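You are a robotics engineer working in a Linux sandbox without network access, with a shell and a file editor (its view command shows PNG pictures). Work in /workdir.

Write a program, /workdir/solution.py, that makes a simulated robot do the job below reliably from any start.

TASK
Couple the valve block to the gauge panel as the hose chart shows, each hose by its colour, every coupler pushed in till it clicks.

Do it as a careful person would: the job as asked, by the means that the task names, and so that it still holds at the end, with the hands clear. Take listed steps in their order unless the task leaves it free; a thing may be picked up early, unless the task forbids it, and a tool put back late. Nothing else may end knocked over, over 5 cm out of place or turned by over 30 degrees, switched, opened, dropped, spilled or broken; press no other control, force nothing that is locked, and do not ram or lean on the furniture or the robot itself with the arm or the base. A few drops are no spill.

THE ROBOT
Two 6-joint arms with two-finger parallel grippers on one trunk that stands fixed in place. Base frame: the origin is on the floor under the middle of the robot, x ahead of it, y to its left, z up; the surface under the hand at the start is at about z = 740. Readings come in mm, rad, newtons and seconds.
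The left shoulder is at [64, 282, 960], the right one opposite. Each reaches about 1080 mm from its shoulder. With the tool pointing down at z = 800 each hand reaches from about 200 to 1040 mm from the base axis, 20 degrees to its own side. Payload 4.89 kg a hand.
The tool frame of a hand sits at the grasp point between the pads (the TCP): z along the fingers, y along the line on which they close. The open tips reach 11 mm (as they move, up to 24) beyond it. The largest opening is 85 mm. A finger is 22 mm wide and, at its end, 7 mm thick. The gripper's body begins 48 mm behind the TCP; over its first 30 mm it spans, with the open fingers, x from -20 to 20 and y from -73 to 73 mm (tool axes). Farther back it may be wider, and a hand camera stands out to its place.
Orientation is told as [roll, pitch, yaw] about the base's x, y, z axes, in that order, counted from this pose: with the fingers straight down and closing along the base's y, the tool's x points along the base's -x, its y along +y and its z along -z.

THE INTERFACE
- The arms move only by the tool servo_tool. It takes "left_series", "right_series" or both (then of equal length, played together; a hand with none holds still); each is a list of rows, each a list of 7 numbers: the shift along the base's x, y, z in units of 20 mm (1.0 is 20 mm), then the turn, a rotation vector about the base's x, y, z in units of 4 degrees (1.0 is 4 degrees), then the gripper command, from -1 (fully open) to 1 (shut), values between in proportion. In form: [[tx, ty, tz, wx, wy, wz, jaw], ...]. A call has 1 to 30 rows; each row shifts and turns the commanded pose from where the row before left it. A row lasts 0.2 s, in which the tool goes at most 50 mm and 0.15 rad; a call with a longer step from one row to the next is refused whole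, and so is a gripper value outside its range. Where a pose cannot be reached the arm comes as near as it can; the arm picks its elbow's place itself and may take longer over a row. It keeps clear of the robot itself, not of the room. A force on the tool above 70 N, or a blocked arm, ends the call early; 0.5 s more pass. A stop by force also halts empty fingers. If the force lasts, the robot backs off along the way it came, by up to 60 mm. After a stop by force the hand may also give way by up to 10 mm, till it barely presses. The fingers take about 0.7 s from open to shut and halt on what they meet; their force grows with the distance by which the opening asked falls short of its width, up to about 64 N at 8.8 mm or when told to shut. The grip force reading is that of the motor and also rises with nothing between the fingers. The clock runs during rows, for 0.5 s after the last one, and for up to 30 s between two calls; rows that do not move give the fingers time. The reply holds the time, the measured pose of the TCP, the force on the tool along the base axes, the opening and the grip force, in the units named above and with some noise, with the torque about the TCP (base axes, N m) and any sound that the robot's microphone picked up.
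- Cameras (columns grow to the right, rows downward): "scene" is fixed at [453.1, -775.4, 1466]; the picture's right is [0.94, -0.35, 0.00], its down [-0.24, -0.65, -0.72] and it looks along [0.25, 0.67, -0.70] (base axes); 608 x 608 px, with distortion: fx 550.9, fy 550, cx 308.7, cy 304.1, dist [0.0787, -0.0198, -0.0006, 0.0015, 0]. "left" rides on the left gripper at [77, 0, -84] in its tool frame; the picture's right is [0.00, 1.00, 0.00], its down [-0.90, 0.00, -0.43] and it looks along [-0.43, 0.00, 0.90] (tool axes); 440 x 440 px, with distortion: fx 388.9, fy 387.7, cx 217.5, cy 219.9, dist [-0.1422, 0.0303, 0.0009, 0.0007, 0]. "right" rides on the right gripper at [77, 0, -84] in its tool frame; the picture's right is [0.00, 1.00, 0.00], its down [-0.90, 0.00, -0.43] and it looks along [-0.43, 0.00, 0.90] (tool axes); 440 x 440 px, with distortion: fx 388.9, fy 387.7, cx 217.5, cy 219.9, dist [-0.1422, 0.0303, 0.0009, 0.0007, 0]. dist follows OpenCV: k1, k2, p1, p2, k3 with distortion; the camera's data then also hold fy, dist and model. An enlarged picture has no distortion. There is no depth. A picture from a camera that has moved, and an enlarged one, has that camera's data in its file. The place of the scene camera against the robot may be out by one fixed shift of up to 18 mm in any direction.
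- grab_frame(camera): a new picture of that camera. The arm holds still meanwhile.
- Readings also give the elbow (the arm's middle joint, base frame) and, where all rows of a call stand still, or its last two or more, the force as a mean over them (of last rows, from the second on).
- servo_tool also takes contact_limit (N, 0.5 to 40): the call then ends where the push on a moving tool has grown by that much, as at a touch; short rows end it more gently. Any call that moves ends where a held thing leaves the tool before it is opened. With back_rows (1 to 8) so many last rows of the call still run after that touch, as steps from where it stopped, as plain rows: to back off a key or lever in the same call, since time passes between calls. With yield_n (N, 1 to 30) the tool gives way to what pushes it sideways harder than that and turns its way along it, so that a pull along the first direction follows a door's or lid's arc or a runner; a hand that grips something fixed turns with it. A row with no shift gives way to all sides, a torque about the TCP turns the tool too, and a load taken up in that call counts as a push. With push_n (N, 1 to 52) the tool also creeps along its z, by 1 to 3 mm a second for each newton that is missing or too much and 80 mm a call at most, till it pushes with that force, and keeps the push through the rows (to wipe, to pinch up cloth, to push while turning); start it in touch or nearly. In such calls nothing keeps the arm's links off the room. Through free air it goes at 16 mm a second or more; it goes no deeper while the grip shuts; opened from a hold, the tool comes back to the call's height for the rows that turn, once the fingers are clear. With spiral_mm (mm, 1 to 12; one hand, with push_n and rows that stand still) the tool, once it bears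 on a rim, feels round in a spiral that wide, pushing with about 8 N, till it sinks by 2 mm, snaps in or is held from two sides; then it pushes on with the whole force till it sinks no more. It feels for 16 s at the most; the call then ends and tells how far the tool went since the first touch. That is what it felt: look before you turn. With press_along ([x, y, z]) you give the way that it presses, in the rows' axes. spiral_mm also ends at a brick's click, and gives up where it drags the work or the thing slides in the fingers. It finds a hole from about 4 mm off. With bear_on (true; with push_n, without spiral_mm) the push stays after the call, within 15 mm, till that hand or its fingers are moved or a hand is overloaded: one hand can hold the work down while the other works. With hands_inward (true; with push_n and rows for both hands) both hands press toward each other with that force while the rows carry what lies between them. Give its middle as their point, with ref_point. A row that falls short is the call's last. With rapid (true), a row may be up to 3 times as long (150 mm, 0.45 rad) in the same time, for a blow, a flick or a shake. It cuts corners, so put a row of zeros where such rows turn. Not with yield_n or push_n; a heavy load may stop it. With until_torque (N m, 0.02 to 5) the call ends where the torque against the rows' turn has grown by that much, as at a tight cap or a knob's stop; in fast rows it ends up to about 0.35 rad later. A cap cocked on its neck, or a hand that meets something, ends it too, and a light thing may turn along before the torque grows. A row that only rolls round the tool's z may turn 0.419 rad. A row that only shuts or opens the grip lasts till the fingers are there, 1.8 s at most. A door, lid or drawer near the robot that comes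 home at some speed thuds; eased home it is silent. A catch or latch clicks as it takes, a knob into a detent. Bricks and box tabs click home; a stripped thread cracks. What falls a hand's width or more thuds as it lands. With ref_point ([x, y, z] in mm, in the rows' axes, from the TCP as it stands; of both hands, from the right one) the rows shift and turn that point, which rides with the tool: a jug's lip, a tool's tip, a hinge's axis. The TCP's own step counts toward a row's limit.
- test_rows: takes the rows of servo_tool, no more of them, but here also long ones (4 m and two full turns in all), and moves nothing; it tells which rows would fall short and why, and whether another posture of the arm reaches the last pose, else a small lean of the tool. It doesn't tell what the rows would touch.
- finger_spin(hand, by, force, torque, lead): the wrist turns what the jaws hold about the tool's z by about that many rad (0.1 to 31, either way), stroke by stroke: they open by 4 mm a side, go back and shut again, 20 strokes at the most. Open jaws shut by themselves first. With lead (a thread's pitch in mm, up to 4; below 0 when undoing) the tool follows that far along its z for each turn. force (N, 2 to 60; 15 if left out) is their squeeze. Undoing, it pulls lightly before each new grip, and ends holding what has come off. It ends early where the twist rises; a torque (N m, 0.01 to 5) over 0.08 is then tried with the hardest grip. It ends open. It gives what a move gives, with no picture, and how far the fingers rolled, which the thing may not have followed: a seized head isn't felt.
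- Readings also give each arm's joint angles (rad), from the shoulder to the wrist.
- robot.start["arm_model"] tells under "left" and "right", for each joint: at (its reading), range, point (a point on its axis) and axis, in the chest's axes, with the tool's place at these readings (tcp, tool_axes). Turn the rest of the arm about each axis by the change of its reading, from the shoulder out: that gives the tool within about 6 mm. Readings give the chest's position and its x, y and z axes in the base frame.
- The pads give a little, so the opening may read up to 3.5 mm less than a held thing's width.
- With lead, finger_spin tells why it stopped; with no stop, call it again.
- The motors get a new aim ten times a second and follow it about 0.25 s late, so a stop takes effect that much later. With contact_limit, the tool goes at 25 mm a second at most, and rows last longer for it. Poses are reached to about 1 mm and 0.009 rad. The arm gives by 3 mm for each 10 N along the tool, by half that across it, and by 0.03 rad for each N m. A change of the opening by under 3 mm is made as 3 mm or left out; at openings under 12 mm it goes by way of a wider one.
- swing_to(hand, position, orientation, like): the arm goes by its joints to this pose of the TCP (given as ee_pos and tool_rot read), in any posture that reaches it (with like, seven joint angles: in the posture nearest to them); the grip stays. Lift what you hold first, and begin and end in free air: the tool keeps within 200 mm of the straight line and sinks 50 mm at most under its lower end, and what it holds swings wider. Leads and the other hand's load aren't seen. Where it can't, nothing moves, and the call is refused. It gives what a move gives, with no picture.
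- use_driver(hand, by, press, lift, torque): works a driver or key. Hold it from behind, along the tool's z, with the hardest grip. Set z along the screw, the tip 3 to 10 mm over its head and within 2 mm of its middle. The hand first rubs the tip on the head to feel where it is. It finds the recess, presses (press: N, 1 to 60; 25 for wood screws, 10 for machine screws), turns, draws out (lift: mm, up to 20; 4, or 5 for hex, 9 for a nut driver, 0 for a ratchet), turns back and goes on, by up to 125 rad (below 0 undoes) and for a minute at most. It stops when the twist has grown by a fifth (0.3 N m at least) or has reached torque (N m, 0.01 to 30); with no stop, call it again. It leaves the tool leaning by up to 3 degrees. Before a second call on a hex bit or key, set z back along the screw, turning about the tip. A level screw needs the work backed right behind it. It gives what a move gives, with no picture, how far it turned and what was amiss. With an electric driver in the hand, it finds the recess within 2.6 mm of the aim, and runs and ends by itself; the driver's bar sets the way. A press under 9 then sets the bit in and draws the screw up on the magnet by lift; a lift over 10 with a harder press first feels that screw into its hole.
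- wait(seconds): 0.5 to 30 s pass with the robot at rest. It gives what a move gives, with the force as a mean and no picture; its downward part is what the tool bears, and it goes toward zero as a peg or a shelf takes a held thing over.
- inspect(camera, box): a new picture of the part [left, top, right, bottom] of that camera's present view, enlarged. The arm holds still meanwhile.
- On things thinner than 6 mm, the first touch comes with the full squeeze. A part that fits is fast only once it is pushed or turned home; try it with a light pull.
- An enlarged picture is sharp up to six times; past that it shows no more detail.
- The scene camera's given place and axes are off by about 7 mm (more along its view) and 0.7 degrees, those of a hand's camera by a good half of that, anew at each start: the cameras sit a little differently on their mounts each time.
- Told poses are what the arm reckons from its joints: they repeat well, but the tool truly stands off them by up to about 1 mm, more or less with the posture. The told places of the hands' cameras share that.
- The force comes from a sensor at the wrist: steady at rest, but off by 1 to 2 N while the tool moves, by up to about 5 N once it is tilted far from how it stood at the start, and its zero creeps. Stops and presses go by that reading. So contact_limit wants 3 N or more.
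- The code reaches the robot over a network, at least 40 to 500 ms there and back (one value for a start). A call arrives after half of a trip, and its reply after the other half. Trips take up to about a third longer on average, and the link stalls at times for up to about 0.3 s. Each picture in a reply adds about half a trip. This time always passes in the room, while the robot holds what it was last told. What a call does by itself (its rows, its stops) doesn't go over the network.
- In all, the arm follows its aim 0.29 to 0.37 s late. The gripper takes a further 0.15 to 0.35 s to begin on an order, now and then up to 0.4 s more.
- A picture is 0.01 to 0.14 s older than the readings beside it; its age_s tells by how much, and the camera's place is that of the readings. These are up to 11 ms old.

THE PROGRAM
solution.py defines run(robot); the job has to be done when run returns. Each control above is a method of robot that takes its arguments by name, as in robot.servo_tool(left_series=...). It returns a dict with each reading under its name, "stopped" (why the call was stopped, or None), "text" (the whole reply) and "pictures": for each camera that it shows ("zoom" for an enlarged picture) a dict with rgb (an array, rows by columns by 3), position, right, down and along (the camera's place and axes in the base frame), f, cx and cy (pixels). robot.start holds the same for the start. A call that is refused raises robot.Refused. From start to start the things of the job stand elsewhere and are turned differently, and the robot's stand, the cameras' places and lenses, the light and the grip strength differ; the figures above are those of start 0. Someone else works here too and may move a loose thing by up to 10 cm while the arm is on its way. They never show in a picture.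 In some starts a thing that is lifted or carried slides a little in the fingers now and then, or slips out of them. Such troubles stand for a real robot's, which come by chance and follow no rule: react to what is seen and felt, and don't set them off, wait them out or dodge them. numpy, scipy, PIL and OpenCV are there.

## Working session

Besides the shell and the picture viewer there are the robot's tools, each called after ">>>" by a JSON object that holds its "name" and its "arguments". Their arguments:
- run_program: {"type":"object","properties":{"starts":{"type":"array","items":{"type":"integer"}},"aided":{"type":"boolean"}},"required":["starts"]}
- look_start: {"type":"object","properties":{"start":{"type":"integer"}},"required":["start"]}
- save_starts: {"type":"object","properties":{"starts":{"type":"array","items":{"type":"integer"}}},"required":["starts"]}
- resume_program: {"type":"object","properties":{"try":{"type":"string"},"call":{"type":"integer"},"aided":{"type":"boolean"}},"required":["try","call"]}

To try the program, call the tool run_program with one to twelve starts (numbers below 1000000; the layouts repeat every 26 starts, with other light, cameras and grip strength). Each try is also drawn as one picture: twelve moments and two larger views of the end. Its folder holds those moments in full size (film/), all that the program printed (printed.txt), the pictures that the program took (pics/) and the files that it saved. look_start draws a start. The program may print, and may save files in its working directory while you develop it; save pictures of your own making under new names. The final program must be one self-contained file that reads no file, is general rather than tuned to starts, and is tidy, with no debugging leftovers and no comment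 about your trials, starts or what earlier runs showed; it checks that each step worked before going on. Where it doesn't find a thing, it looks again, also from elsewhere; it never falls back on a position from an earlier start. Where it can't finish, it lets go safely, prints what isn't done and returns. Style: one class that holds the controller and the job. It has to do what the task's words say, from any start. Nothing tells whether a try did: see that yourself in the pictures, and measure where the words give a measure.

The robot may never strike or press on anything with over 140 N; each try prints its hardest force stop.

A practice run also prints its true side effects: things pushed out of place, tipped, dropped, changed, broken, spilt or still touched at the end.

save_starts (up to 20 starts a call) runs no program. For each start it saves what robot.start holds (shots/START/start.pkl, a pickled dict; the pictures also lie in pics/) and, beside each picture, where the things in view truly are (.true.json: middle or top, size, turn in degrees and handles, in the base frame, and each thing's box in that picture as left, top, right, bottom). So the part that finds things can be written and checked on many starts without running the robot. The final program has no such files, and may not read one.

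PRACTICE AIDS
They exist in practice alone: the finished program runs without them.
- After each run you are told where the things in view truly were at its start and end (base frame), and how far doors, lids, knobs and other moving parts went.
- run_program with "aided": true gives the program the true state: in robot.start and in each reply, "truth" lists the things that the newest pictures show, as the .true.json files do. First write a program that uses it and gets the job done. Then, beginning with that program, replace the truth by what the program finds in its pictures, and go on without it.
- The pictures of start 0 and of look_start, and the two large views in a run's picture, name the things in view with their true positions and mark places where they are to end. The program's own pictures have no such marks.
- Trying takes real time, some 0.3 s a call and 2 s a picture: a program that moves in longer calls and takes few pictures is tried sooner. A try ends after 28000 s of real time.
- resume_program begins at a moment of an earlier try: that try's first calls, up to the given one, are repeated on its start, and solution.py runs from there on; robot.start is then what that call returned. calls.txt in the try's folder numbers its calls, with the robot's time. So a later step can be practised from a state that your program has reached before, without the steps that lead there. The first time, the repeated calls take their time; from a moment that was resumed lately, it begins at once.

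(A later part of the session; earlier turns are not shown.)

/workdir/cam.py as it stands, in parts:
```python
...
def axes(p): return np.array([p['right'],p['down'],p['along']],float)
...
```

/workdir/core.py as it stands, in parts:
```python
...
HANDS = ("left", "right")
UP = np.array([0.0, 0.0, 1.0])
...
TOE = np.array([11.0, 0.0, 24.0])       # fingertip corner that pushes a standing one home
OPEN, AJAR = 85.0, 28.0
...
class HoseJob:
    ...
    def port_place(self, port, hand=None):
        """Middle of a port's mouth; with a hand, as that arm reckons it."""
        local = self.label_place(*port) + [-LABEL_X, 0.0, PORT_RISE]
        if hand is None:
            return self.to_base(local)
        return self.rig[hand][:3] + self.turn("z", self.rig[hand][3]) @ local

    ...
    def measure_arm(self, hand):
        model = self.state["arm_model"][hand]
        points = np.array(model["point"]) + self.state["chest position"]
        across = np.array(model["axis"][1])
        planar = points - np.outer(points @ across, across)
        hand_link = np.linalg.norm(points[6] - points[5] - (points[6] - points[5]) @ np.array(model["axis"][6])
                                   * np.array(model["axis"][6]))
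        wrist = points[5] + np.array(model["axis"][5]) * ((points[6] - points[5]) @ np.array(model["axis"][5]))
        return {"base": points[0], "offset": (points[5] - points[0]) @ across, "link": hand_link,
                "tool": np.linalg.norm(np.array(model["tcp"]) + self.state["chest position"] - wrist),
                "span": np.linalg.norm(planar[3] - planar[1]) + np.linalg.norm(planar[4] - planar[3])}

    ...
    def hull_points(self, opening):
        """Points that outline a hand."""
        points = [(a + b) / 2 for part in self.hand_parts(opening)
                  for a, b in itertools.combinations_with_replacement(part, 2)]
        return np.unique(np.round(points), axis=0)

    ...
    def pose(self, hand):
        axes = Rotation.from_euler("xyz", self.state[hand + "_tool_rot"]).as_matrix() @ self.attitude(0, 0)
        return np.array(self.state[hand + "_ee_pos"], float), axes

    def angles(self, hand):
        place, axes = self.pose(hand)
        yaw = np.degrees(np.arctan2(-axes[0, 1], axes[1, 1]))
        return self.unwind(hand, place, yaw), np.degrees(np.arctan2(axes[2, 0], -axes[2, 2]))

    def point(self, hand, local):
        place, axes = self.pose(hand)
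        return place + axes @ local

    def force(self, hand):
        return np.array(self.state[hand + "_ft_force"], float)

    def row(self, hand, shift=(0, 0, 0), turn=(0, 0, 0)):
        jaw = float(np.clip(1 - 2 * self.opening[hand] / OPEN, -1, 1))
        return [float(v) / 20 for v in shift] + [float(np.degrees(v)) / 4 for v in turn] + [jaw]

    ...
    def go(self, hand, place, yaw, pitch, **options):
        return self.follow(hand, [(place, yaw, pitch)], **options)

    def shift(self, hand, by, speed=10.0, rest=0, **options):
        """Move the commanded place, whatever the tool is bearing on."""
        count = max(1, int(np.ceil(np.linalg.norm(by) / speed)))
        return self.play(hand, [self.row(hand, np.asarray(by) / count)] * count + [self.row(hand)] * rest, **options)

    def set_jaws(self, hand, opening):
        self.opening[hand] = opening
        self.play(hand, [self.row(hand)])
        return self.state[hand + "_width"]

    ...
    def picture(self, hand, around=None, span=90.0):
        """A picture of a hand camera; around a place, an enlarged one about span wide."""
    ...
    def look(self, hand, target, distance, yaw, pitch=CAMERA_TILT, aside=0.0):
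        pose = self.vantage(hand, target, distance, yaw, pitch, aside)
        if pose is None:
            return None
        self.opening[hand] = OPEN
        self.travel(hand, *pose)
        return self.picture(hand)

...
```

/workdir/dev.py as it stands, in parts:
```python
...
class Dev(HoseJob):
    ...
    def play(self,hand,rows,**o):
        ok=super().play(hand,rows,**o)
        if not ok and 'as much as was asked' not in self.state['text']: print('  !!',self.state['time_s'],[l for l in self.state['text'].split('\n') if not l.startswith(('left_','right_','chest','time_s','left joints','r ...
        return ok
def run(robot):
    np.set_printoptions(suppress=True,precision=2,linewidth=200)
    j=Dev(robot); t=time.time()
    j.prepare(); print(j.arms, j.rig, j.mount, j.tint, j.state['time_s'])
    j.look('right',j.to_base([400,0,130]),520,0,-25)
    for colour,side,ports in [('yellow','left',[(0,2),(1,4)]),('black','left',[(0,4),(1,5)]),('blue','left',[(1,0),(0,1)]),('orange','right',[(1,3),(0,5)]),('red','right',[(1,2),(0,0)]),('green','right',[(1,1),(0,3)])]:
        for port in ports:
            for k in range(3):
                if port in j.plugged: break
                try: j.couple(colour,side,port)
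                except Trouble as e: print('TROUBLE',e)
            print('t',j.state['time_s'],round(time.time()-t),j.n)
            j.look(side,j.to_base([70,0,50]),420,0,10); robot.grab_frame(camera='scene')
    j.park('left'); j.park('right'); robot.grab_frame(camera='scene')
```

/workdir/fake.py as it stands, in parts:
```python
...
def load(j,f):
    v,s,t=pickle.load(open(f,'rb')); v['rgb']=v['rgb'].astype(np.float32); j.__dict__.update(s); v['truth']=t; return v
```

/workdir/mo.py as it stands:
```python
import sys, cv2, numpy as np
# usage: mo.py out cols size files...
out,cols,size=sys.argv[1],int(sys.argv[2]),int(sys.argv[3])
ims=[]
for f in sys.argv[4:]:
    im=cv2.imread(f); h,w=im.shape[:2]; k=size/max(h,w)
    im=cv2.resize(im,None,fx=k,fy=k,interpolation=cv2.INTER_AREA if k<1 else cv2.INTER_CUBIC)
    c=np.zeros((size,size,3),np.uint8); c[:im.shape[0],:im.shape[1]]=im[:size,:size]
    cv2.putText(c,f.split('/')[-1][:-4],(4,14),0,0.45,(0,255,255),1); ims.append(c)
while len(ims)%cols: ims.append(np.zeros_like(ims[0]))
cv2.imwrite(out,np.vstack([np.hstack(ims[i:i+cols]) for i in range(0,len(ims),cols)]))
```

View /workdir/v/a.png

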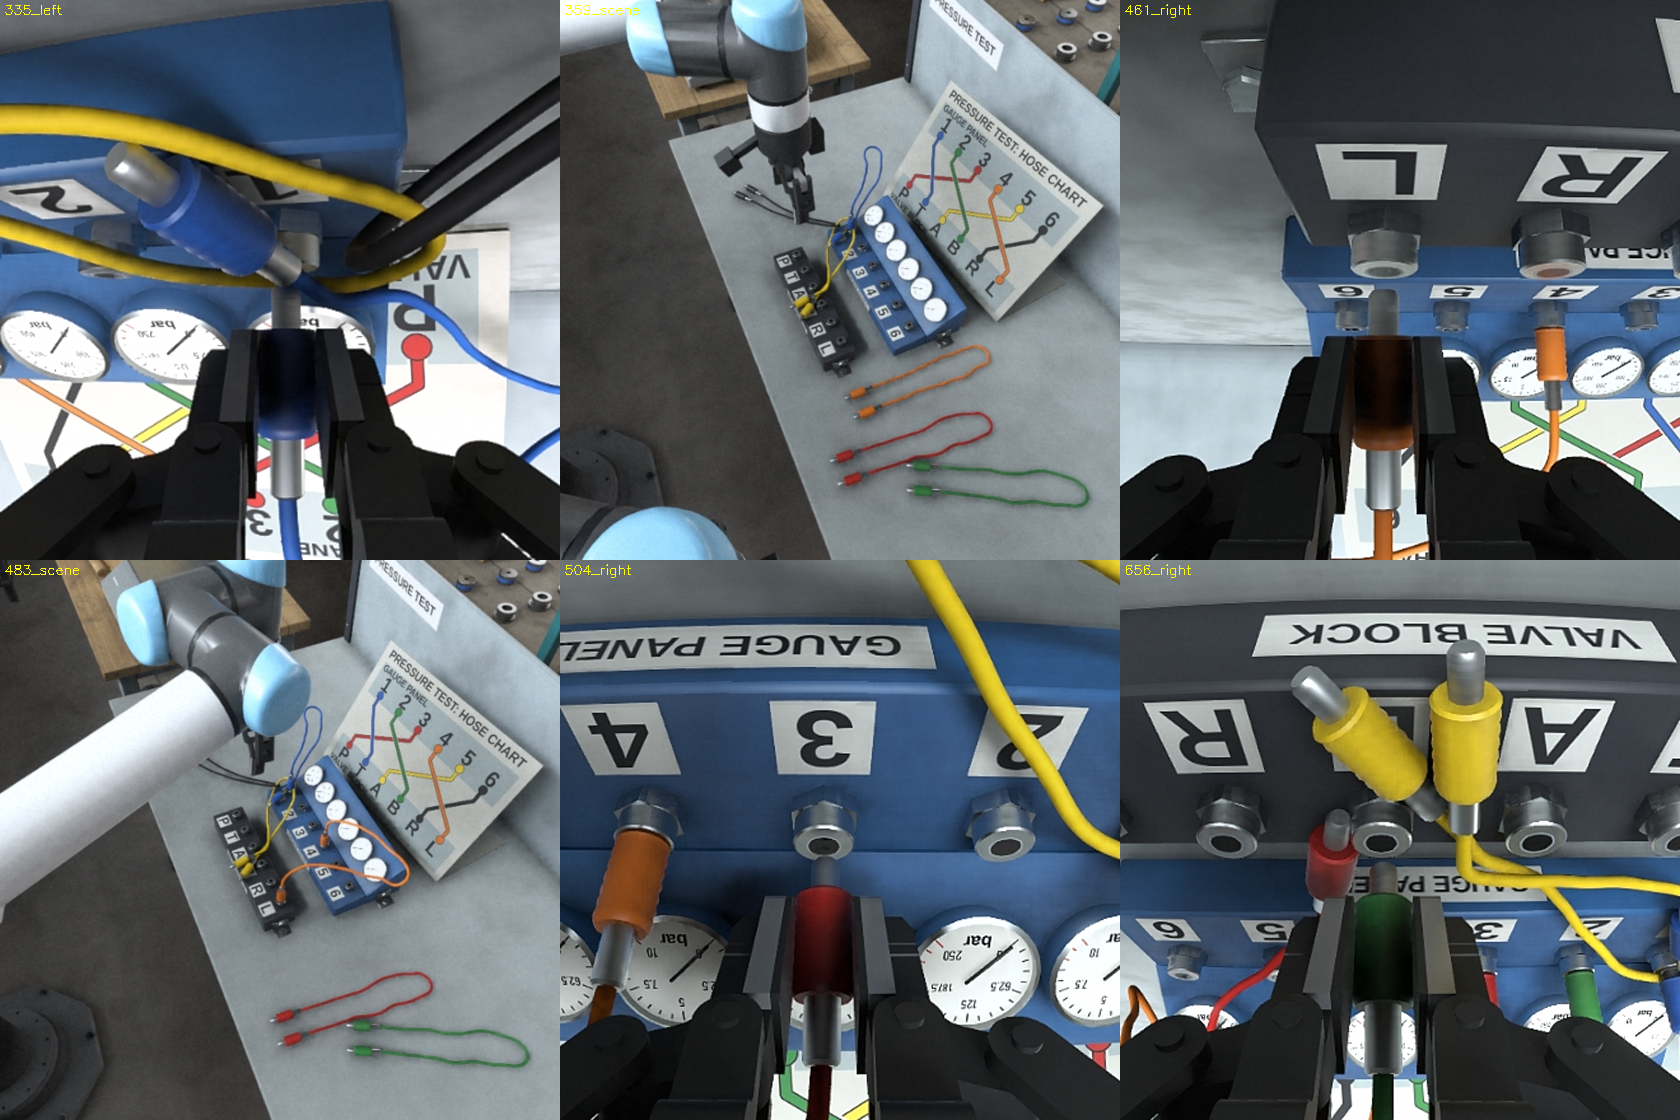

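```bash
cd /workdir && cat > mkx.py <<'EOF'
# usage: mkx.py state.pkl exp.py  -> solution.py with embedded state
import sys,pickle,base64,zlib
v,s,t=pickle.load(open(sys.argv[1],'rb'))
st=pickle.load(open('/workdir/shots/%d/start.pkl'%(int(sys.argv[1].split('start')[1].split('/')[0])%26),'rb'))
import numpy as np
def plain(o):
    if isinstance(o,np.ndarray): return 'np.array(%r)'%o.tolist()
    if isinstance(o,dict): return '{'+', '.join('%r: %s'%(k,plain(x)) for k,x in o.items())+'}'
    if isinstance(o,(list,)): return '['+', '.join(plain(x) for x in o)+']'
    if isinstance(o,(tuple,)): return '('+''.join(plain(x)+', ' for x in o)+')'
    if isinstance(o,np.generic): return repr(o.item())
    return repr(o)
dev=open('dev.py').read().split('def run(robot)')[0]
open('solution.py','w').write(open('core.py').read()+dev+'\nSAVED='+plain(s)+'\nARM='+repr(st['arm_model'])+'''
def resumed(robot):
    np.set_printoptions(suppress=True,precision=1,linewidth=200)
    robot.start.setdefault('arm_model',ARM)
    j=Dev(robot); j.__dict__.update(SAVED); j.outline=j.hull_points(AJAR)
    for h in HANDS: j.opening[h]=0.0 if j.state[h+'_grasp_force']>20 else j.state[h+'_width']
    return j
'''+open(sys.argv[2]).read())
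EOF
cat > x1.py <<'EOF'
def run(robot):
    j=resumed(robot); h='right'; port=(0,5); print(j.opening)
    mouth=j.port_place(port,h); place,axes=j.pose(h); nose=(mouth+4*UP-place)@axes
    yaw,pitch=j.angles(h); print(yaw,pitch,nose)
    whole=j.look('left',mouth+20*UP,300,-75,-35)
    def snap(tag):
        j.picture('left',(whole,mouth+22*UP),70)
        print(j.n-1,tag,'nose',j.point(h,nose)-mouth,'toe',j.point(h,TOE)-mouth,'F',j.force(h),'M',np.round(j.state[h+'_moment'],2).tolist(),'ang',np.array(j.angles(h)),'w',j.state[h+'_width'],j.sounds)
    snap('above')
    j.shift(h,-26*UP,speed=2,contact_limit=17); snap('in')
    xy=j.point(h,nose)[:2]
    j.set_jaws(h,26); snap('open')
    j.go(h,np.r_[xy,mouth[2]+39]-axes@TOE,yaw,pitch,speed=6,rest=1); snap('moved')
    j.set_jaws(h,0); snap('shut')
    for k in range(9):
        j.shift(h,-4*UP,speed=2,rest=2); snap('push')
        if j.sounds or j.force(h)[2]>48: break
    for d in [(3,0,0),(-6,0,0),(3,3,0),(0,-6,0),(0,3,0),(-6,0,0),(12,0,0),(-6,0,0)]:
        if j.sounds: break
        j.shift(h,np.array(d,float),speed=2,rest=2); snap(str(d))
EOF
python3 - <<'EOF'
import glob,pickle,numpy as np
for n in range(140,152):
    v,s,t=pickle.load(open(f'runs/011_start12/v{n:03d}.pkl','rb')); print(n,v['hand'],v['tool'][0],v['opening'])
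EOF
python3 mkx.py runs/011_start12/v148.pkl x1.py
```

```text
140 right [ 768.6 -363.7  922.5] 85.3
141 right [ 768.6 -363.7  922.5] 85.3
142 right [ 751.2 -323.9  784.9] 28.1
143 right [ 750.2 -323.   766.1] 15.9
144 right [ 771.5 -550.3 1055. ] 85.3
145 right [ 772.5 -340.8 1053.7] 85.3
146 right [ 757.3 -253.8  923.2] 85.3
147 right [ 757.3 -253.8  923.2] 85.3
148 right [ 789.4 -340.   923.1] 85.3
149 right [ 789.4 -340.   923.1] 85.3
150 right [ 771.  -298.2  786.9] 28.4
151 right [ 771.  -298.3  768.2] 15.9
```

>>> {"name": "resume_program", "arguments": {"try": "runs/011_start12", "call": 415}}

```text
start 12: the program crashed; ended at 719 s after 1 calls; force stops 0; side effects: none; picture: runs/012_start12/film.png
truly, at the start (base frame, mm): red test hose middle [823.0, -417.0, 743.0]; red coupler middle [674.0, -382.0, 748.0], turned -95.0 degrees; red coupler middle [670.0, -422.0, 748.0], turned -95.0 degrees; blue test hose middle [891.0, 343.0, 743.0]; blue coupler middle [742.0, 380.0, 748.0], turned -96.0 degrees; blue coupler middle [738.0, 341.0, 748.0], turned -96.0 degrees; yellow test hose middle [918.0, 184.0, 744.0]; yellow coupler middle [766.0, 181.0, 748.0], turned -83.0 degrees; yellow coupler middle [770.0, 141.0, 748.0], turned -82.0 degrees; green test hose middle [913.0, -540.0, 743.0]; green coupler middle [788.0, -452.0, 748.0], turned -118.0 degrees; green coupler middle [769.0, -487.0, 748.0], turned -118.0 degrees; black test hose middle [888.0, 245.0, 745.0]; black coupler middle [740.0, 283.0, 748.0], turned -100.0 degrees; black coupler middle [736.0, 251.0, 748.0], turned -98.0 degrees; orange test hose middle [896.0, -310.0, 743.0]
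truly, at the end (base frame, mm): red test hose middle [823.0, -417.0, 743.0]; red coupler middle [674.0, -382.0, 748.0], turned -95.0 degrees; red coupler middle [670.0, -422.0, 748.0], turned -95.0 degrees; blue test hose middle [958.0, 133.0, 833.0]; blue coupler middle [886.0, 55.0, 810.0], turned -100.0 degrees; blue coupler middle [849.0, 47.0, 785.0], turned -57.0 degrees; yellow test hose middle [824.0, 0.0, 784.0]; yellow coupler middle [715.0, -82.0, 792.0], turned -87.0 degrees; yellow coupler middle [717.0, -103.0, 790.0], turned -55.0 degrees; green test hose middle [913.0, -540.0, 743.0]; green coupler middle [788.0, -452.0, 748.0], turned -118.0 degrees; green coupler middle [769.0, -487.0, 748.0], turned -118.0 degrees; black test hose middle [800.0, 168.0, 758.0]; black coupler middle [733.0, 298.0, 748.0], turned -151.0 degrees; black coupler middle [702.0, 289.0, 748.0], turned -145.0 degrees; orange test hose middle [846.0, -226.0, 793.0]
{'left': 85.3, 'right': 0.0}
-0.019814169172292395 -49.79072448608505 [15.7  0.6 37.4]
  !! 719.2 ['heard: thud', 'stopped in row 14 (right hand): the held thing left the tool; the commanded pose is now the measured one']
Traceback (most recent call last):
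  File "solution.py", line 821, in run
    whole=j.look('left',mouth+20*UP,300,-75,-35)
  File "solution.py", line 347, in look
    self.travel(hand, *pose)
    ~~~~~~~~~~~^^^^^^^^^^^^^
  File "solution.py", line 258, in travel
    self.take_over(hand)
    ~~~~~~~~~~~~~~^^^^^^
  File "solution.py", line 277, in take_over
    self.park(other)
    ~~~~~~~~~^^^^^^^
  File "solution.py", line 271, in park
    self.travel(hand, np.array([480.0, side * 560.0, self.origin[2] + 330.0]), 0.0, 0.0)
    ~~~~~~~~~~~^^^^^^^^^^^^^^^^^^^^^^^^^^^^^^^^^^^^^^^^^^^^^^^^^^^^^^^^^^^^^^^^^^^^^^^^^
  File "solution.py", line 267, in travel
    raise Trouble(f"the {hand} arm was held up on its way")
<run_path>.Trouble: the right arm was held up on its way
```

```bash
cd /workdir && sed -n 268,279p core.py && sed -i "s/    whole=j.look('left'/    j.take_over=lambda h:None\n    whole=j.look('left'/" x1.py && python3 mkx.py runs/011_start12/v148.pkl x1.py
```

```text
    def park(self, hand):
        side = 1 if hand == "left" else -1
        self.travel(hand, np.array([480.0, side * 560.0, self.origin[2] + 330.0]), 0.0, 0.0)

    def take_over(self, hand):
        """Only one arm is over the bench at a time."""
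        if self.busy != hand:
            other = self.busy = HANDS[1 - HANDS.index(hand)]
            self.park(other)
            self.busy = hand
```

>>> {"name": "resume_program", "arguments": {"try": "runs/011_start12", "call": 415}}

```text
start 12: the program ran to its end; ended at 751 s after 31 calls; force stops 0; side effects: th orange b is still touched; picture: runs/013_start12/film.png
truly, at the start (base frame, mm): red test hose middle [823.0, -417.0, 743.0]; red coupler middle [674.0, -382.0, 748.0], turned -95.0 degrees; red coupler middle [670.0, -422.0, 748.0], turned -95.0 degrees; blue test hose middle [891.0, 343.0, 743.0]; blue coupler middle [742.0, 380.0, 748.0], turned -96.0 degrees; blue coupler middle [738.0, 341.0, 748.0], turned -96.0 degrees; yellow test hose middle [918.0, 184.0, 744.0]; yellow coupler middle [766.0, 181.0, 748.0], turned -83.0 degrees; yellow coupler middle [770.0, 141.0, 748.0], turned -82.0 degrees; green test hose middle [913.0, -540.0, 743.0]; green coupler middle [788.0, -452.0, 748.0], turned -118.0 degrees; green coupler middle [769.0, -487.0, 748.0], turned -118.0 degrees; black test hose middle [888.0, 245.0, 745.0]; black coupler middle [740.0, 283.0, 748.0], turned -100.0 degrees; black coupler middle [736.0, 251.0, 748.0], turned -98.0 degrees; orange test hose middle [896.0, -310.0, 743.0]
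truly, at the end (base frame, mm): red test hose middle [823.0, -417.0, 743.0]; red coupler middle [674.0, -382.0, 748.0], turned -95.0 degrees; red coupler middle [670.0, -422.0, 748.0], turned -95.0 degrees; blue test hose middle [958.0, 133.0, 833.0]; blue coupler middle [886.0, 55.0, 810.0], turned -100.0 degrees; blue coupler middle [849.0, 47.0, 785.0], turned -57.0 degrees; yellow test hose middle [824.0, 0.0, 784.0]; yellow coupler middle [715.0, -82.0, 792.0], turned -87.0 degrees; yellow coupler middle [717.0, -103.0, 790.0], turned -55.0 degrees; green test hose middle [913.0, -540.0, 743.0]; green coupler middle [788.0, -452.0, 748.0], turned -118.0 degrees; green coupler middle [769.0, -487.0, 748.0], turned -118.0 degrees; black test hose middle [800.0, 168.0, 758.0]; black coupler middle [702.0, 289.0, 748.0], turned -145.0 degrees; orange test hose middle [875.0, -213.0, 891.0]; orange coupler middle [886.0, -107.0, 804.0], turned -90.0 degrees
{'left': 85.3, 'right': 0.0}
-0.019814169172303053 -49.79072448608505 [15.9  0.7 37.5]
1 above nose [0.3 0.1 3.9] toe [-7.  -0.6 16.4] F [ 1.3 -0.3 -1.3] M [0.01, -0.03, -0.07] ang [ -0.  -49.9] w 15.9 []
2 in nose [ 0.5 -0.2 -7.3] toe [-6.9 -0.9  5. ] F [ 2.1  0.2 -0.4] M [-0.08, -0.21, -0.13] ang [ -0.1 -50.6] w 15.9 []
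3 open nose [ 0.3 -0.1 -7.3] toe [-7.  -0.9  5.1] F [ 1.1  0.5 -0.6] M [-0.09, -0.05, -0.15] ang [ -0.1 -50.1] w 26.5 []
4 moved nose [ 7.4  1.  26. ] toe [ 0.1  0.4 38.5] F [ 1.1 -0.3 -1. ] M [-0.01, -0.08, -0.09] ang [ -0.1 -49.9] w 26.5 []
5 shut nose [ 7.4  1.1 26. ] toe [ 0.1  0.4 38.5] F [ 1.2  0.3 -0.8] M [-0.02, -0.06, -0.1] ang [ -0.  -49.9] w 9.2 []
6 push nose [ 7.6  0.9 26. ] toe [ 0.3  0.3 38.4] F [ 0.5 -0.6  6.7] M [-0.04, -0.14, -0.1] ang [ -0.1 -50.2] w 9.2 []
7 push nose [ 7.7  0.9 26. ] toe [ 0.3  0.3 38.3] F [ 0.  -0.8 11.8] M [-0.09, -0.23, -0.12] ang [ -0.1 -50.6] w 9.2 []
8 push nose [ 8.4  0.8 25.7] toe [ 0.9  0.2 38. ] F [ 0.5 -1.  20. ] M [-0.11, -0.34, -0.13] ang [ -0.1 -51.1] w 9.2 []
9 push nose [ 9.9  1.2 25.5] toe [ 2.3  0.6 37.7] F [ 1.  -1.2 27.1] M [-0.18, -0.54, -0.2] ang [ -0.2 -51.7] w 9.2 []
10 push nose [ 9.5  0.7 23.2] toe [ 1.8  0.  35.4] F [ 1.1 -1.5 29.6] M [-0.25, -0.66, -0.25] ang [ -0.3 -52. ] w 9.2 []
11 push nose [ 9.1  0.5 21.1] toe [ 1.4 -0.1 33.2] F [-0.7 -1.9 33.4] M [-0.24, -0.54, -0.2] ang [ -0.3 -52.1] w 9.2 []
12 push nose [ 9.   0.3 20.7] toe [ 1.2 -0.3 32.8] F [-1.2 -2.2 39.2] M [-0.18, -0.63, -0.17] ang [ -0.2 -52.5] w 9.2 []
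13 push nose [ 9.   0.3 20.5] toe [ 1.2 -0.3 32.6] F [-1.7 -2.6 48.1] M [-0.2, -0.7, -0.14] ang [ -0.2 -52.9] w 9.2 []
14 (3, 0, 0) nose [ 8.9  0.3 20.5] toe [ 1.2 -0.2 32.6] F [-11.7  -4.4  49.5] M [-0.38, -0.48, -0.17] ang [ -0.3 -52.4] w 9.2 []
15 (-6, 0, 0) nose [ 5.7 -0.2 14.8] toe [-2.  -0.8 26.9] F [-3.  -4.8 37.7] M [-0.21, -0.56, -0.19] ang [ -0.4 -52.2] w 9.2 ['snap']
```

```bash
cd /workdir/runs/013_start12/pics && ls | grep png | tr '\n' ' '; python3 ../../../mo.py /workdir/v/a.png 5 340 $(ls *zoom.png)
```

```text
467_right.png 469_left.png 470_zoom.png 472_zoom.png 474_zoom.png 476_zoom.png 478_zoom.png 480_zoom.png 482_zoom.png 484_zoom.png 486_zoom.png 488_zoom.png 490_zoom.png 492_zoom.png 494_zoom.png 496_zoom.png 498_zoom.png 
```

View /workdir/v/a.png

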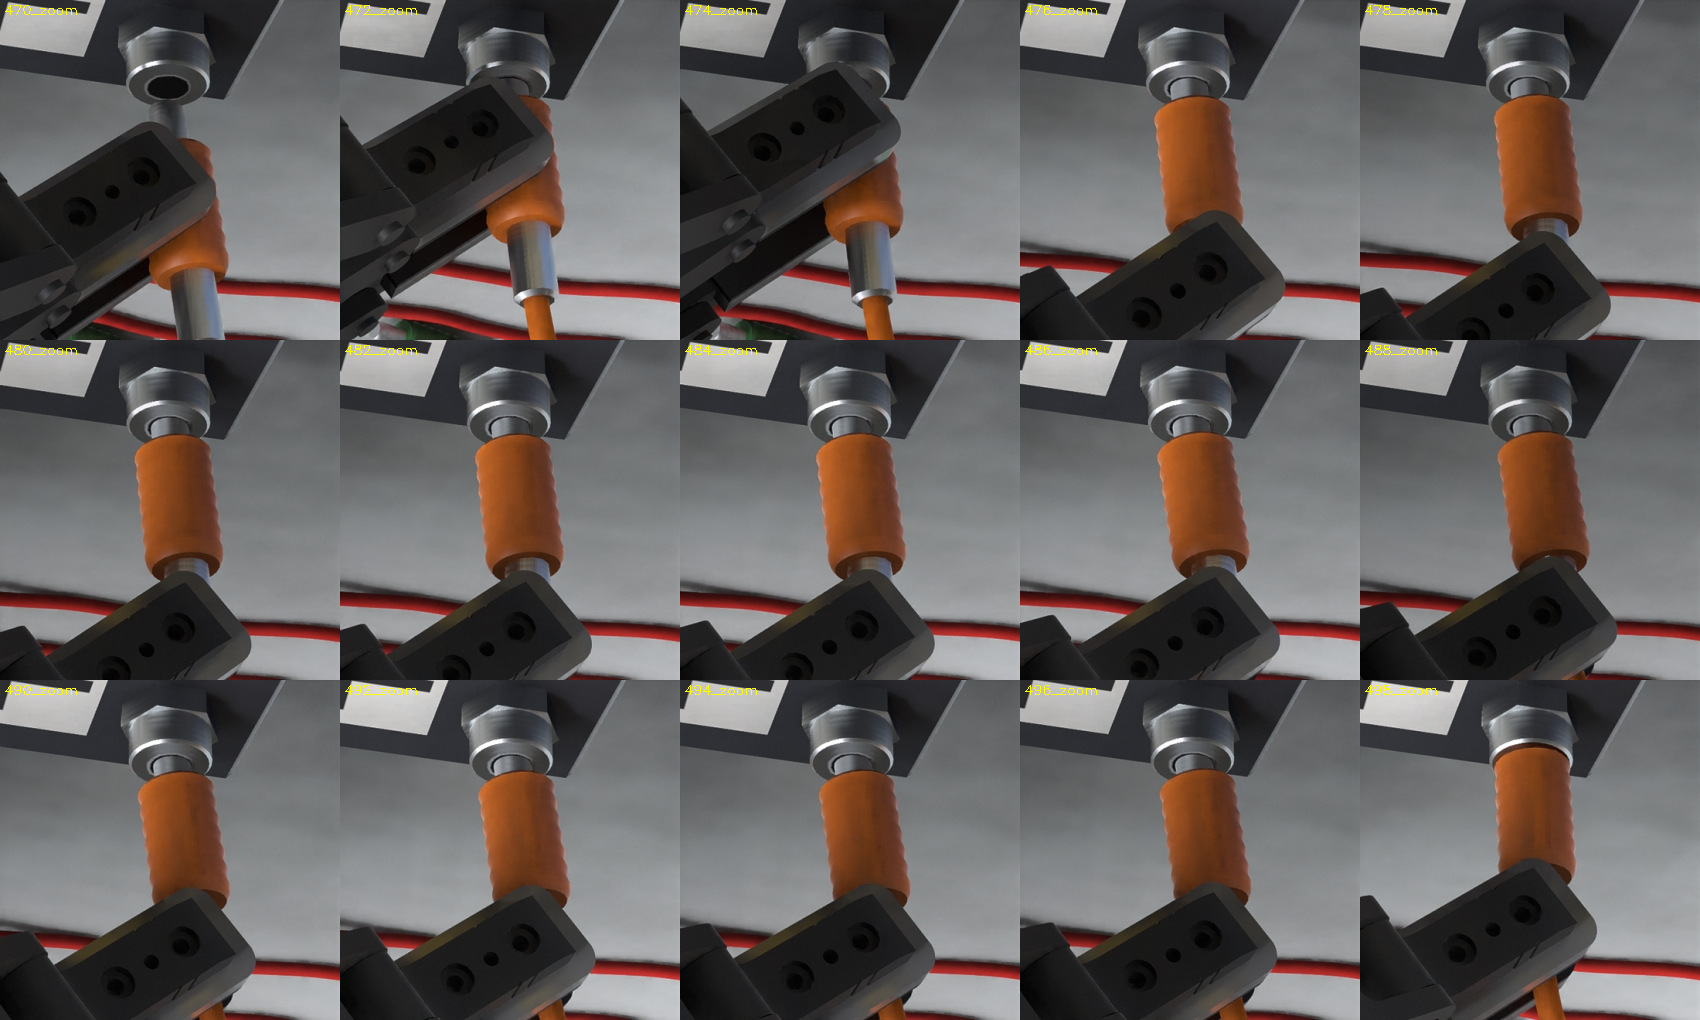

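```bash
cd /workdir
cd runs/011_start12/pics && python3 ../../../mo.py /workdir/v/a.png 3 560 043_left.png 046_left.png 073_left.png 114_left.png 116_left.png 155_left.png
```

```text
(no output)
```

View /workdir/v/a.png

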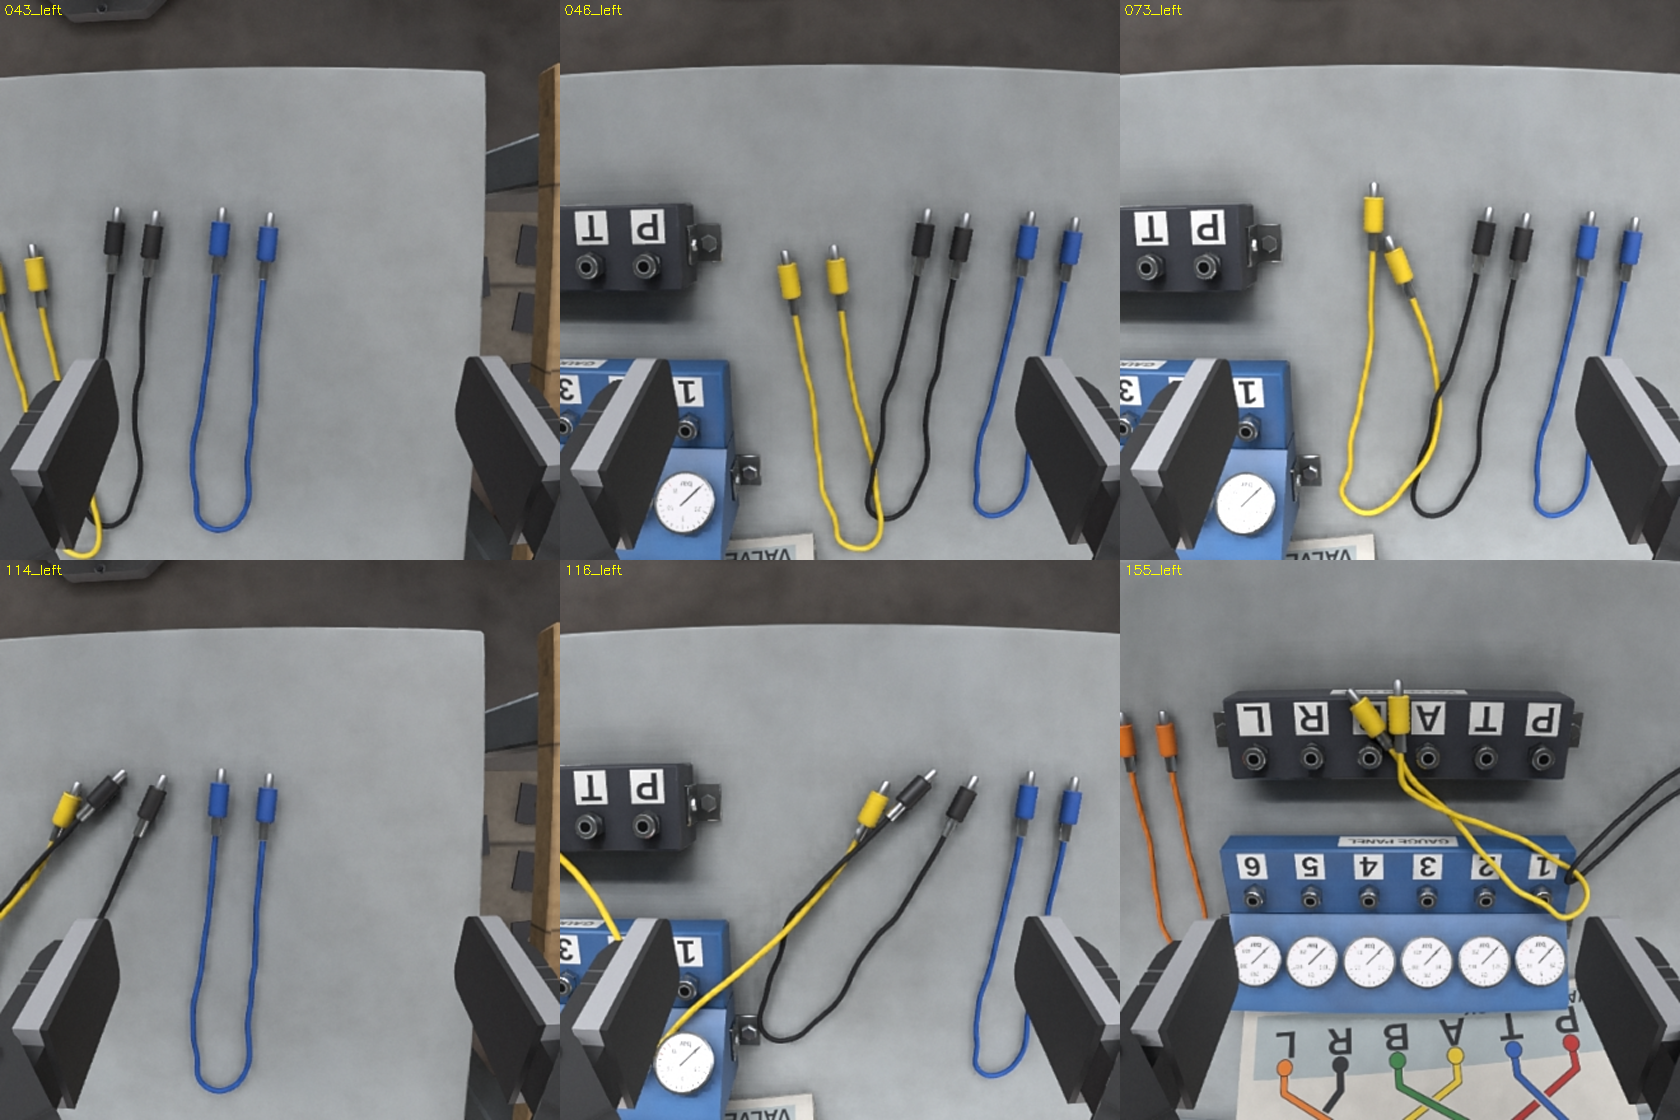

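```bash
cd /workdir
cat > x2.py <<'EOF'
def run(robot):
    j=resumed(robot); h='right'; port=(0,5)
    mouth=j.port_place(port,h); place,axes=j.pose(h); nose=(mouth+4*UP-place)@axes
    yaw,pitch=j.angles(h)
    j.take_over=lambda h:None
    whole=j.look('left',mouth+20*UP,300,-85,-40)
    def snap(tag,pic=False):
        if pic: j.picture('left',(whole,mouth+22*UP),70)
        print(j.state['time_s'],j.n-1,tag,'nose',j.point(h,nose)-mouth,'F',j.force(h),'ang',np.array(j.angles(h)),j.sounds)
    snap('above',True)
    for d in [(0,0),(-2,0),(2,0),(-2,2),(-5,0),(-2,-4),(1,3),(-2,0)]:
        j.go(h,mouth+[d[0],d[1],4]-axes@nose,yaw,pitch,speed=5)
        j.shift(h,-18*UP,speed=2,contact_limit=6); snap('touch %s'%(d,))
        j.play(h,[j.row(h)]*2,push_n=18.0,spiral_mm=6.0,press_along=[0,0,-1.0]); snap('spiral',True)
        j.shift(h,14*UP,speed=4); snap('up')
EOF
sed -i "s/print('  !!',self.state\['time_s'\],\[l for/print('  !!',self.state['time_s'],[l[:150] for/" dev.py; python3 mkx.py runs/011_start12/v148.pkl x2.py
```

```text
(no output)
```

>>> {"name": "resume_program", "arguments": {"try": "runs/011_start12", "call": 415}}

```text
start 12: the program ran to its end; ended at 836 s after 43 calls; force stops 0; side effects: th orange b is still touched; picture: runs/014_start12/film.png
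truly, at the start (base frame, mm): red test hose middle [823.0, -417.0, 743.0]; red coupler middle [674.0, -382.0, 748.0], turned -95.0 degrees; red coupler middle [670.0, -422.0, 748.0], turned -95.0 degrees; blue test hose middle [891.0, 343.0, 743.0]; blue coupler middle [742.0, 380.0, 748.0], turned -96.0 degrees; blue coupler middle [738.0, 341.0, 748.0], turned -96.0 degrees; yellow test hose middle [918.0, 184.0, 744.0]; yellow coupler middle [766.0, 181.0, 748.0], turned -83.0 degrees; yellow coupler middle [770.0, 141.0, 748.0], turned -82.0 degrees; green test hose middle [913.0, -540.0, 743.0]; green coupler middle [788.0, -452.0, 748.0], turned -118.0 degrees; green coupler middle [769.0, -487.0, 748.0], turned -118.0 degrees; black test hose middle [888.0, 245.0, 745.0]; black coupler middle [740.0, 283.0, 748.0], turned -100.0 degrees; black coupler middle [736.0, 251.0, 748.0], turned -98.0 degrees; orange test hose middle [896.0, -310.0, 743.0]
truly, at the end (base frame, mm): red test hose middle [823.0, -417.0, 743.0]; red coupler middle [674.0, -382.0, 748.0], turned -95.0 degrees; red coupler middle [670.0, -422.0, 748.0], turned -95.0 degrees; blue test hose middle [958.0, 133.0, 833.0]; blue coupler middle [886.0, 55.0, 810.0], turned -100.0 degrees; blue coupler middle [849.0, 47.0, 785.0], turned -57.0 degrees; yellow test hose middle [824.0, 0.0, 784.0]; yellow coupler middle [715.0, -82.0, 792.0], turned -87.0 degrees; yellow coupler middle [717.0, -103.0, 790.0], turned -55.0 degrees; green test hose middle [913.0, -540.0, 743.0]; green coupler middle [788.0, -452.0, 748.0], turned -118.0 degrees; green coupler middle [769.0, -487.0, 748.0], turned -118.0 degrees; black test hose middle [800.0, 168.0, 758.0]; black coupler middle [733.0,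 298.0, 748.0], turned -151.0 degrees; black coupler middle [702.0, 289.0, 748.0], turned -145.0 degrees; orange test hose middle [885.0, -210.0, 900.0]
touch: [-4.3, 0.2, -7.1]', 'stopped in row 2 (right hand): it sank and bears again, or is held from two sides; the commanded pose is now the measured one']
758.9 4 spiral nose [ 2.4 -0.1 -8.7] F [ 1.4 -0.7 -0.4] ang [ -0.5 -58.6] []
760.9 4 up nose [ 2.4 -0.   5.4] F [ 0.6 -0.1 -1.8] ang [ -0.4 -58.5] []
764.3 4 touch (-2, 2) nose [-2.6  2.3 -2.4] F [ 2.1 -0.2 -0.5] ang [  0.2 -49.9] []
  !! 772.2 ['the right tool went since the first touch: [1.6, -1.4, -6.6]', 'stopped in row 2 (right hand): it sank and bears again, or is held from two sides; the commanded pose is now the measured one']
772.2 5 spiral nose [ 1.4  0.2 -8.2] F [ 0.6 -0.3 -0.7] ang [ -0.5 -52.9] []
774.2 5 up nose [2.2 0.  5.7] F [ 0.7 -0.7 -2.1] ang [ -0.6 -52.6] []
777.6 5 touch (-5, 0) nose [-5.3  0.1 -2.1] F [ 1.9 -0.3 -0.2] ang [ -0.  -50.2] []
  !! 786.7 ['the right tool went since the first touch: [-6.7, -0.1, -11.2]', 'stopped in row 2 (right hand): it sank and bears again, or is held from two sides; the commanded pose is now the measured one']
786.7 6 spiral nose [-11.4   0.3 -13.3] F [1.1 0.7 0.4] ang [  0.4 -51. ] []
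788.8 6 up nose [-11.8   0.2   0.1] F [ 1.3  0.2 -2.4] ang [  0.4 -50.9] []
792.3 6 touch (-2, -4) nose [-1.1 -3.8 -2.5] F [ 0.9  0.3 -0.3] ang [ -0.2 -50.3] []
  !! 804.9 ['the right tool went since the first touch: [3.3, 3.5, -5.2]', 'stopped in row 2 (right hand): it sank and bears again, or is held from two sides; the commanded pose is now the measured one']
804.9 7 spiral nose [ 3.   0.  -7.1] F [ 0.9  0.4 -0.5] ang [  2.  -52.3] []
806.9 7 up nose [3.5 0.2 6. ] F [ 0.7 -0.3 -1.8] ang [  2.1 -52.2] []
810.5 7 touch (1, 3) nose [ 1.3  2.9 -3. ] F [ 1.7  0.6 -0.4] ang [ -0.1 -49.9] []
  !! 821.2 ['the right tool went since the first touch: [-1.0, -2.2, -7.6]', 'stopped in row 2 (right hand): it sank and bears again, or is held from two sides; the commanded pose is now the measured one']
821.2 8 spiral nose [ 4.  -0.1 -8.4] F [ 0.6 -0.9 -0.5] ang [ -1.1 -55.9] []
823.2 8 up nose [ 4.3 -0.2  5.1] F [ 1.3  0.3 -2.1] ang [ -1.1 -55.4] []
826.6 8 touch (-2, 0) nose [-1.6  0.  -3.2] F [ 1.  -0.6 -0.7] ang [ -0.1 -50.2] []
  !! 834.1 ['the right tool went since the first touch: [3.1, -0.5, -5.3]', 'stopped in row 2 (right hand): it sank and bears again, or is held from two sides; the commanded pose is now the measured one']
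834.1 9 spiral nose [ 3.6 -0.2 -7. ] F [ 1.2  0.5 -0.1] ang [ -0.1 -54. ] []
836.2 9 up nose [ 3.9 -0.1  6.9] F [ 1.6  0.2 -2.3] ang [ -0.1 -53.8] []
```

```bash
cd /workdir/runs/014_start12/ && head -14 printed.txt | cut -c1-150; cd pics; python3 ../../../mo.py /workdir/v/a.png 5 340 $(ls *zoom.png)
```

```text
719.7 1 above nose [0.3 0.1 4. ] F [ 1.1 -0.4 -1.4] ang [  0.1 -49.9] []
723.8 1 touch (0, 0) nose [ 0.5  0.  -4.7] F [ 1.3 -0.1 -0.8] ang [ -0.  -50.3] []
  !! 734.0 ['the right tool went since the first touch: [-4.0, -1.4, -6.6]', 'stopped in row 2 (right hand): it sank and bears again, or is held from 
734.0 2 spiral nose [ 0.9  0.1 -8.4] F [1.8 0.4 0. ] ang [ -0.5 -57.7] []
736.1 2 up nose [ 1.2 -0.1  4.8] F [ 1.1  0.2 -2.5] ang [ -0.5 -57.7] []
739.5 2 touch (-2, 0) nose [-2.   0.1 -2.4] F [ 1.1  0.2 -0.2] ang [ -0.1 -50. ] []
  !! 744.3 ['the right tool went since the first touch: [-0.2, 0.5, -7.3]', 'stopped in row 2 (right hand): it sank and bears again, or is held from t
744.3 3 spiral nose [-0.  -0.  -8.9] F [ 1.2  0.3 -0.5] ang [ -0.6 -53.4] []
746.4 3 up nose [ 0.2 -0.1  5.6] F [ 1.2 -0.2 -1.7] ang [ -0.5 -53.4] []
749.5 3 touch (2, 0) nose [ 1.8 -0.6 -2.8] F [ 1.1  0.  -1.1] ang [ -0.1 -49.6] []
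  !! 758.9 ['the right tool went since the first touch: [-4.3, 0.2, -7.1]', 'stopped in row 2 (right hand): it sank and bears again, or is held from t
758.9 4 spiral nose [ 2.4 -0.1 -8.7] F [ 1.4 -0.7 -0.4] ang [ -0.5 -58.6] []
760.9 4 up nose [ 2.4 -0.   5.4] F [ 0.6 -0.1 -1.8] ang [ -0.4 -58.5] []
764.3 4 touch (-2, 2) nose [-2.6  2.3 -2.4] F [ 2.1 -0.2 -0.5] ang [  0.2 -49.9] []
```

View /workdir/v/a.png

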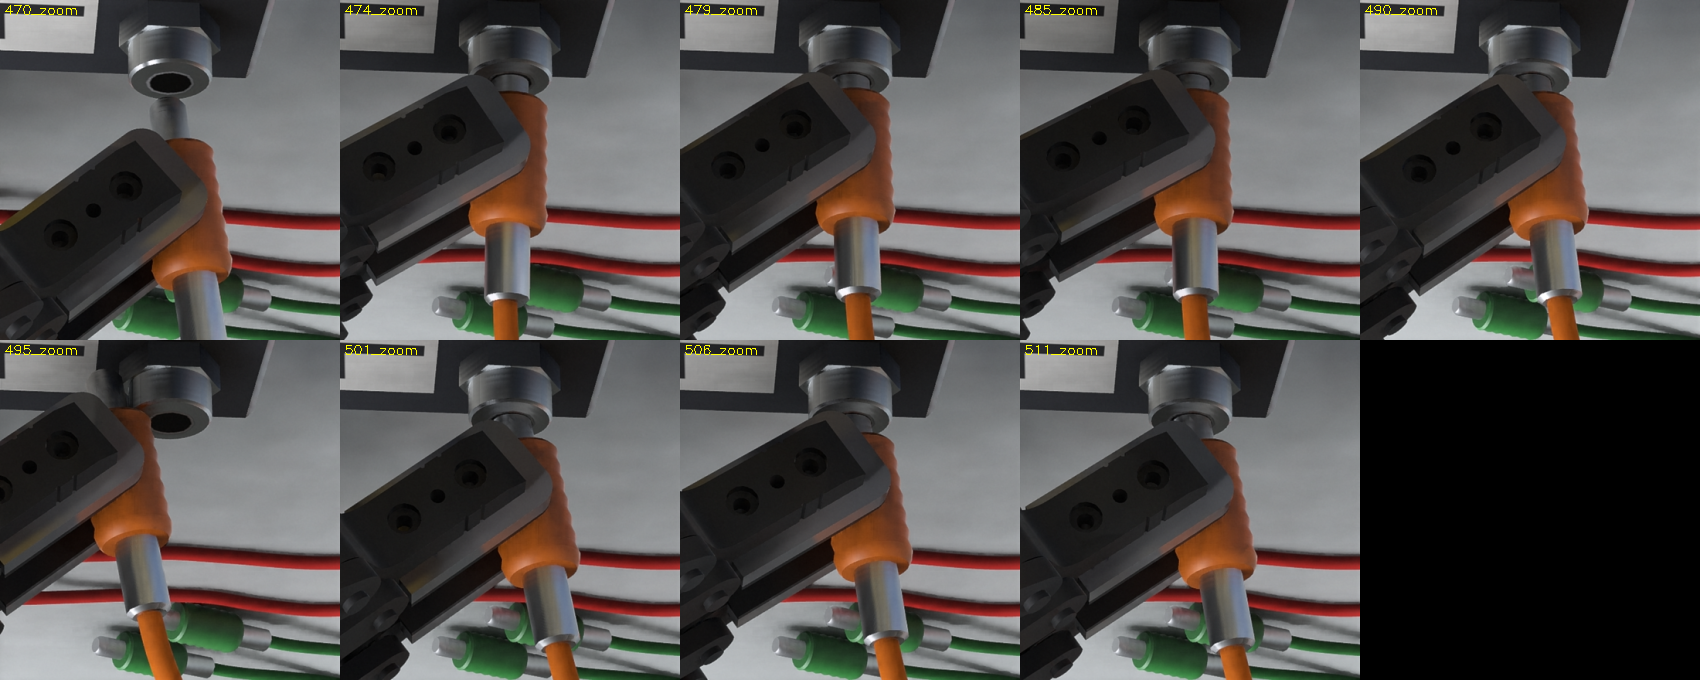

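```bash
cd /workdir
python3 - <<'EOF'
import glob,pickle,numpy as np
np.set_printoptions(suppress=True,precision=1,linewidth=200)
for run in ['011_start0','011_start12']:
  for f in sorted(glob.glob(f'runs/{run}/v*.pkl')):
    v,s,t=pickle.load(open(f,'rb'))
    if f.endswith('v020.pkl'): print(s['rig'],s['mount']); print(t[0])
    if abs(v['opening']-16)<1.5:
        p,a=v['tool']
        c=[(np.linalg.norm(np.array(x['middle'])-p),x) for x in t if 'coupler' in x['name'] and 'middle' in x]
        d,x=min(c,key=lambda k:k[0]) if c else (99,None)
        pitch=np.degrees(np.arctan2(a[2,0],-a[2,2]))
        print(f[-20:],v['hand'],round(pitch),x and x['name'],x and (np.array(x['middle'])-p)@a,x and x['middle'],x and x.get('size'))
EOF
```

```text
{'right': array([698.8, -29.7, 740.3,   0.1]), 'left': array([698. , -29.1, 740.9,   0.2])} {'left': array([-1.9, -3.4,  2.1,  0.3, -0.4,  0.4]), 'right': array([-1.6,  2.6,  5.2,  0.1, -0.5,  0.1])}
{'name': 'red test hose', 'centre': [862.0, -336.0, 743.0], 'corners': [[738.0, -311.0, 748.0], [737.0, -351.0, 748.0], [976.0, -355.0, 743.0], [972.0, -327.0, 743.0]], 'top_z': 748.0}
/011_start0/v021.pkl left 54 None None None None
/011_start0/v022.pkl left -35 None None None None
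/011_start0/v041.pkl left 50 None None None None
/011_start0/v042.pkl left -40 None None None None
/011_start0/v112.pkl right 60 None None None None
/011_start0/v113.pkl right -30 None None None None
/011_start0/v122.pkl right 60 None None None None
/011_start0/v123.pkl right -30 None None None None
/011_start0/v132.pkl right 50 None None None None
/011_start0/v133.pkl right -40 None None None None
/011_start0/v142.pkl right 55 None None None None
/011_start0/v143.pkl right -35 None None None None
/011_start0/v152.pkl right 60 None None None None
/011_start0/v153.pkl right -30 None None None None
/011_start0/v162.pkl right 50 None None None None
/011_start0/v163.pkl right -40 None None None None
{'right': array([748.4, -79.3, 741.8,   0.1]), 'left': array([747.9, -80.7, 741.5,   0.2])} {'left': array([ 3.8, -1.9,  0.3,  0.1, -0.5, -0.2]), 'right': array([-2.6, -2.7, -4.2, -0.8, -0.4,  0.1])}
{'name': 'red test hose', 'centre': [823.0, -417.0, 743.0], 'corners': [[697.0, -425.0, 748.0], [936.0, -442.0, 743.0], [933.0, -414.0, 743.0], [701.0, -385.0, 748.0]], 'top_z': 748.0}
011_start12/v021.pkl left 20 None None None None
011_start12/v029.pkl left 45 None None None None
011_start12/v030.pkl left -45 None None None None
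011_start12/v038.pkl left 40 None None None None
011_start12/v039.pkl left -50 None None None None
011_start12/v098.pkl left 45 None None None None
011_start12/v099.pkl left -45 None None None None
011_start12/v107.pkl left 35 None None None None
011_start12/v108.pkl left -55 None None None None
011_start12/v133.pkl right 45 None None None None
011_start12/v134.pkl right -45 None None None None
011_start12/v143.pkl right 50 None None None None
011_start12/v151.pkl right 40 None None None None
011_start12/v152.pkl right -50 None None None None
011_start12/v164.pkl right 60 None None None None
011_start12/v165.pkl right -30 None None None None
011_start12/v173.pkl right 50 None None None None
011_start12/v174.pkl right -40 None None None None
011_start12/v193.pkl right 20 None None None None
011_start12/v201.pkl right 45 None None None None
011_start12/v202.pkl right -45 None None None None
011_start12/v211.pkl right 51 None None None None
011_start12/v212.pkl right -30 None None None None
```

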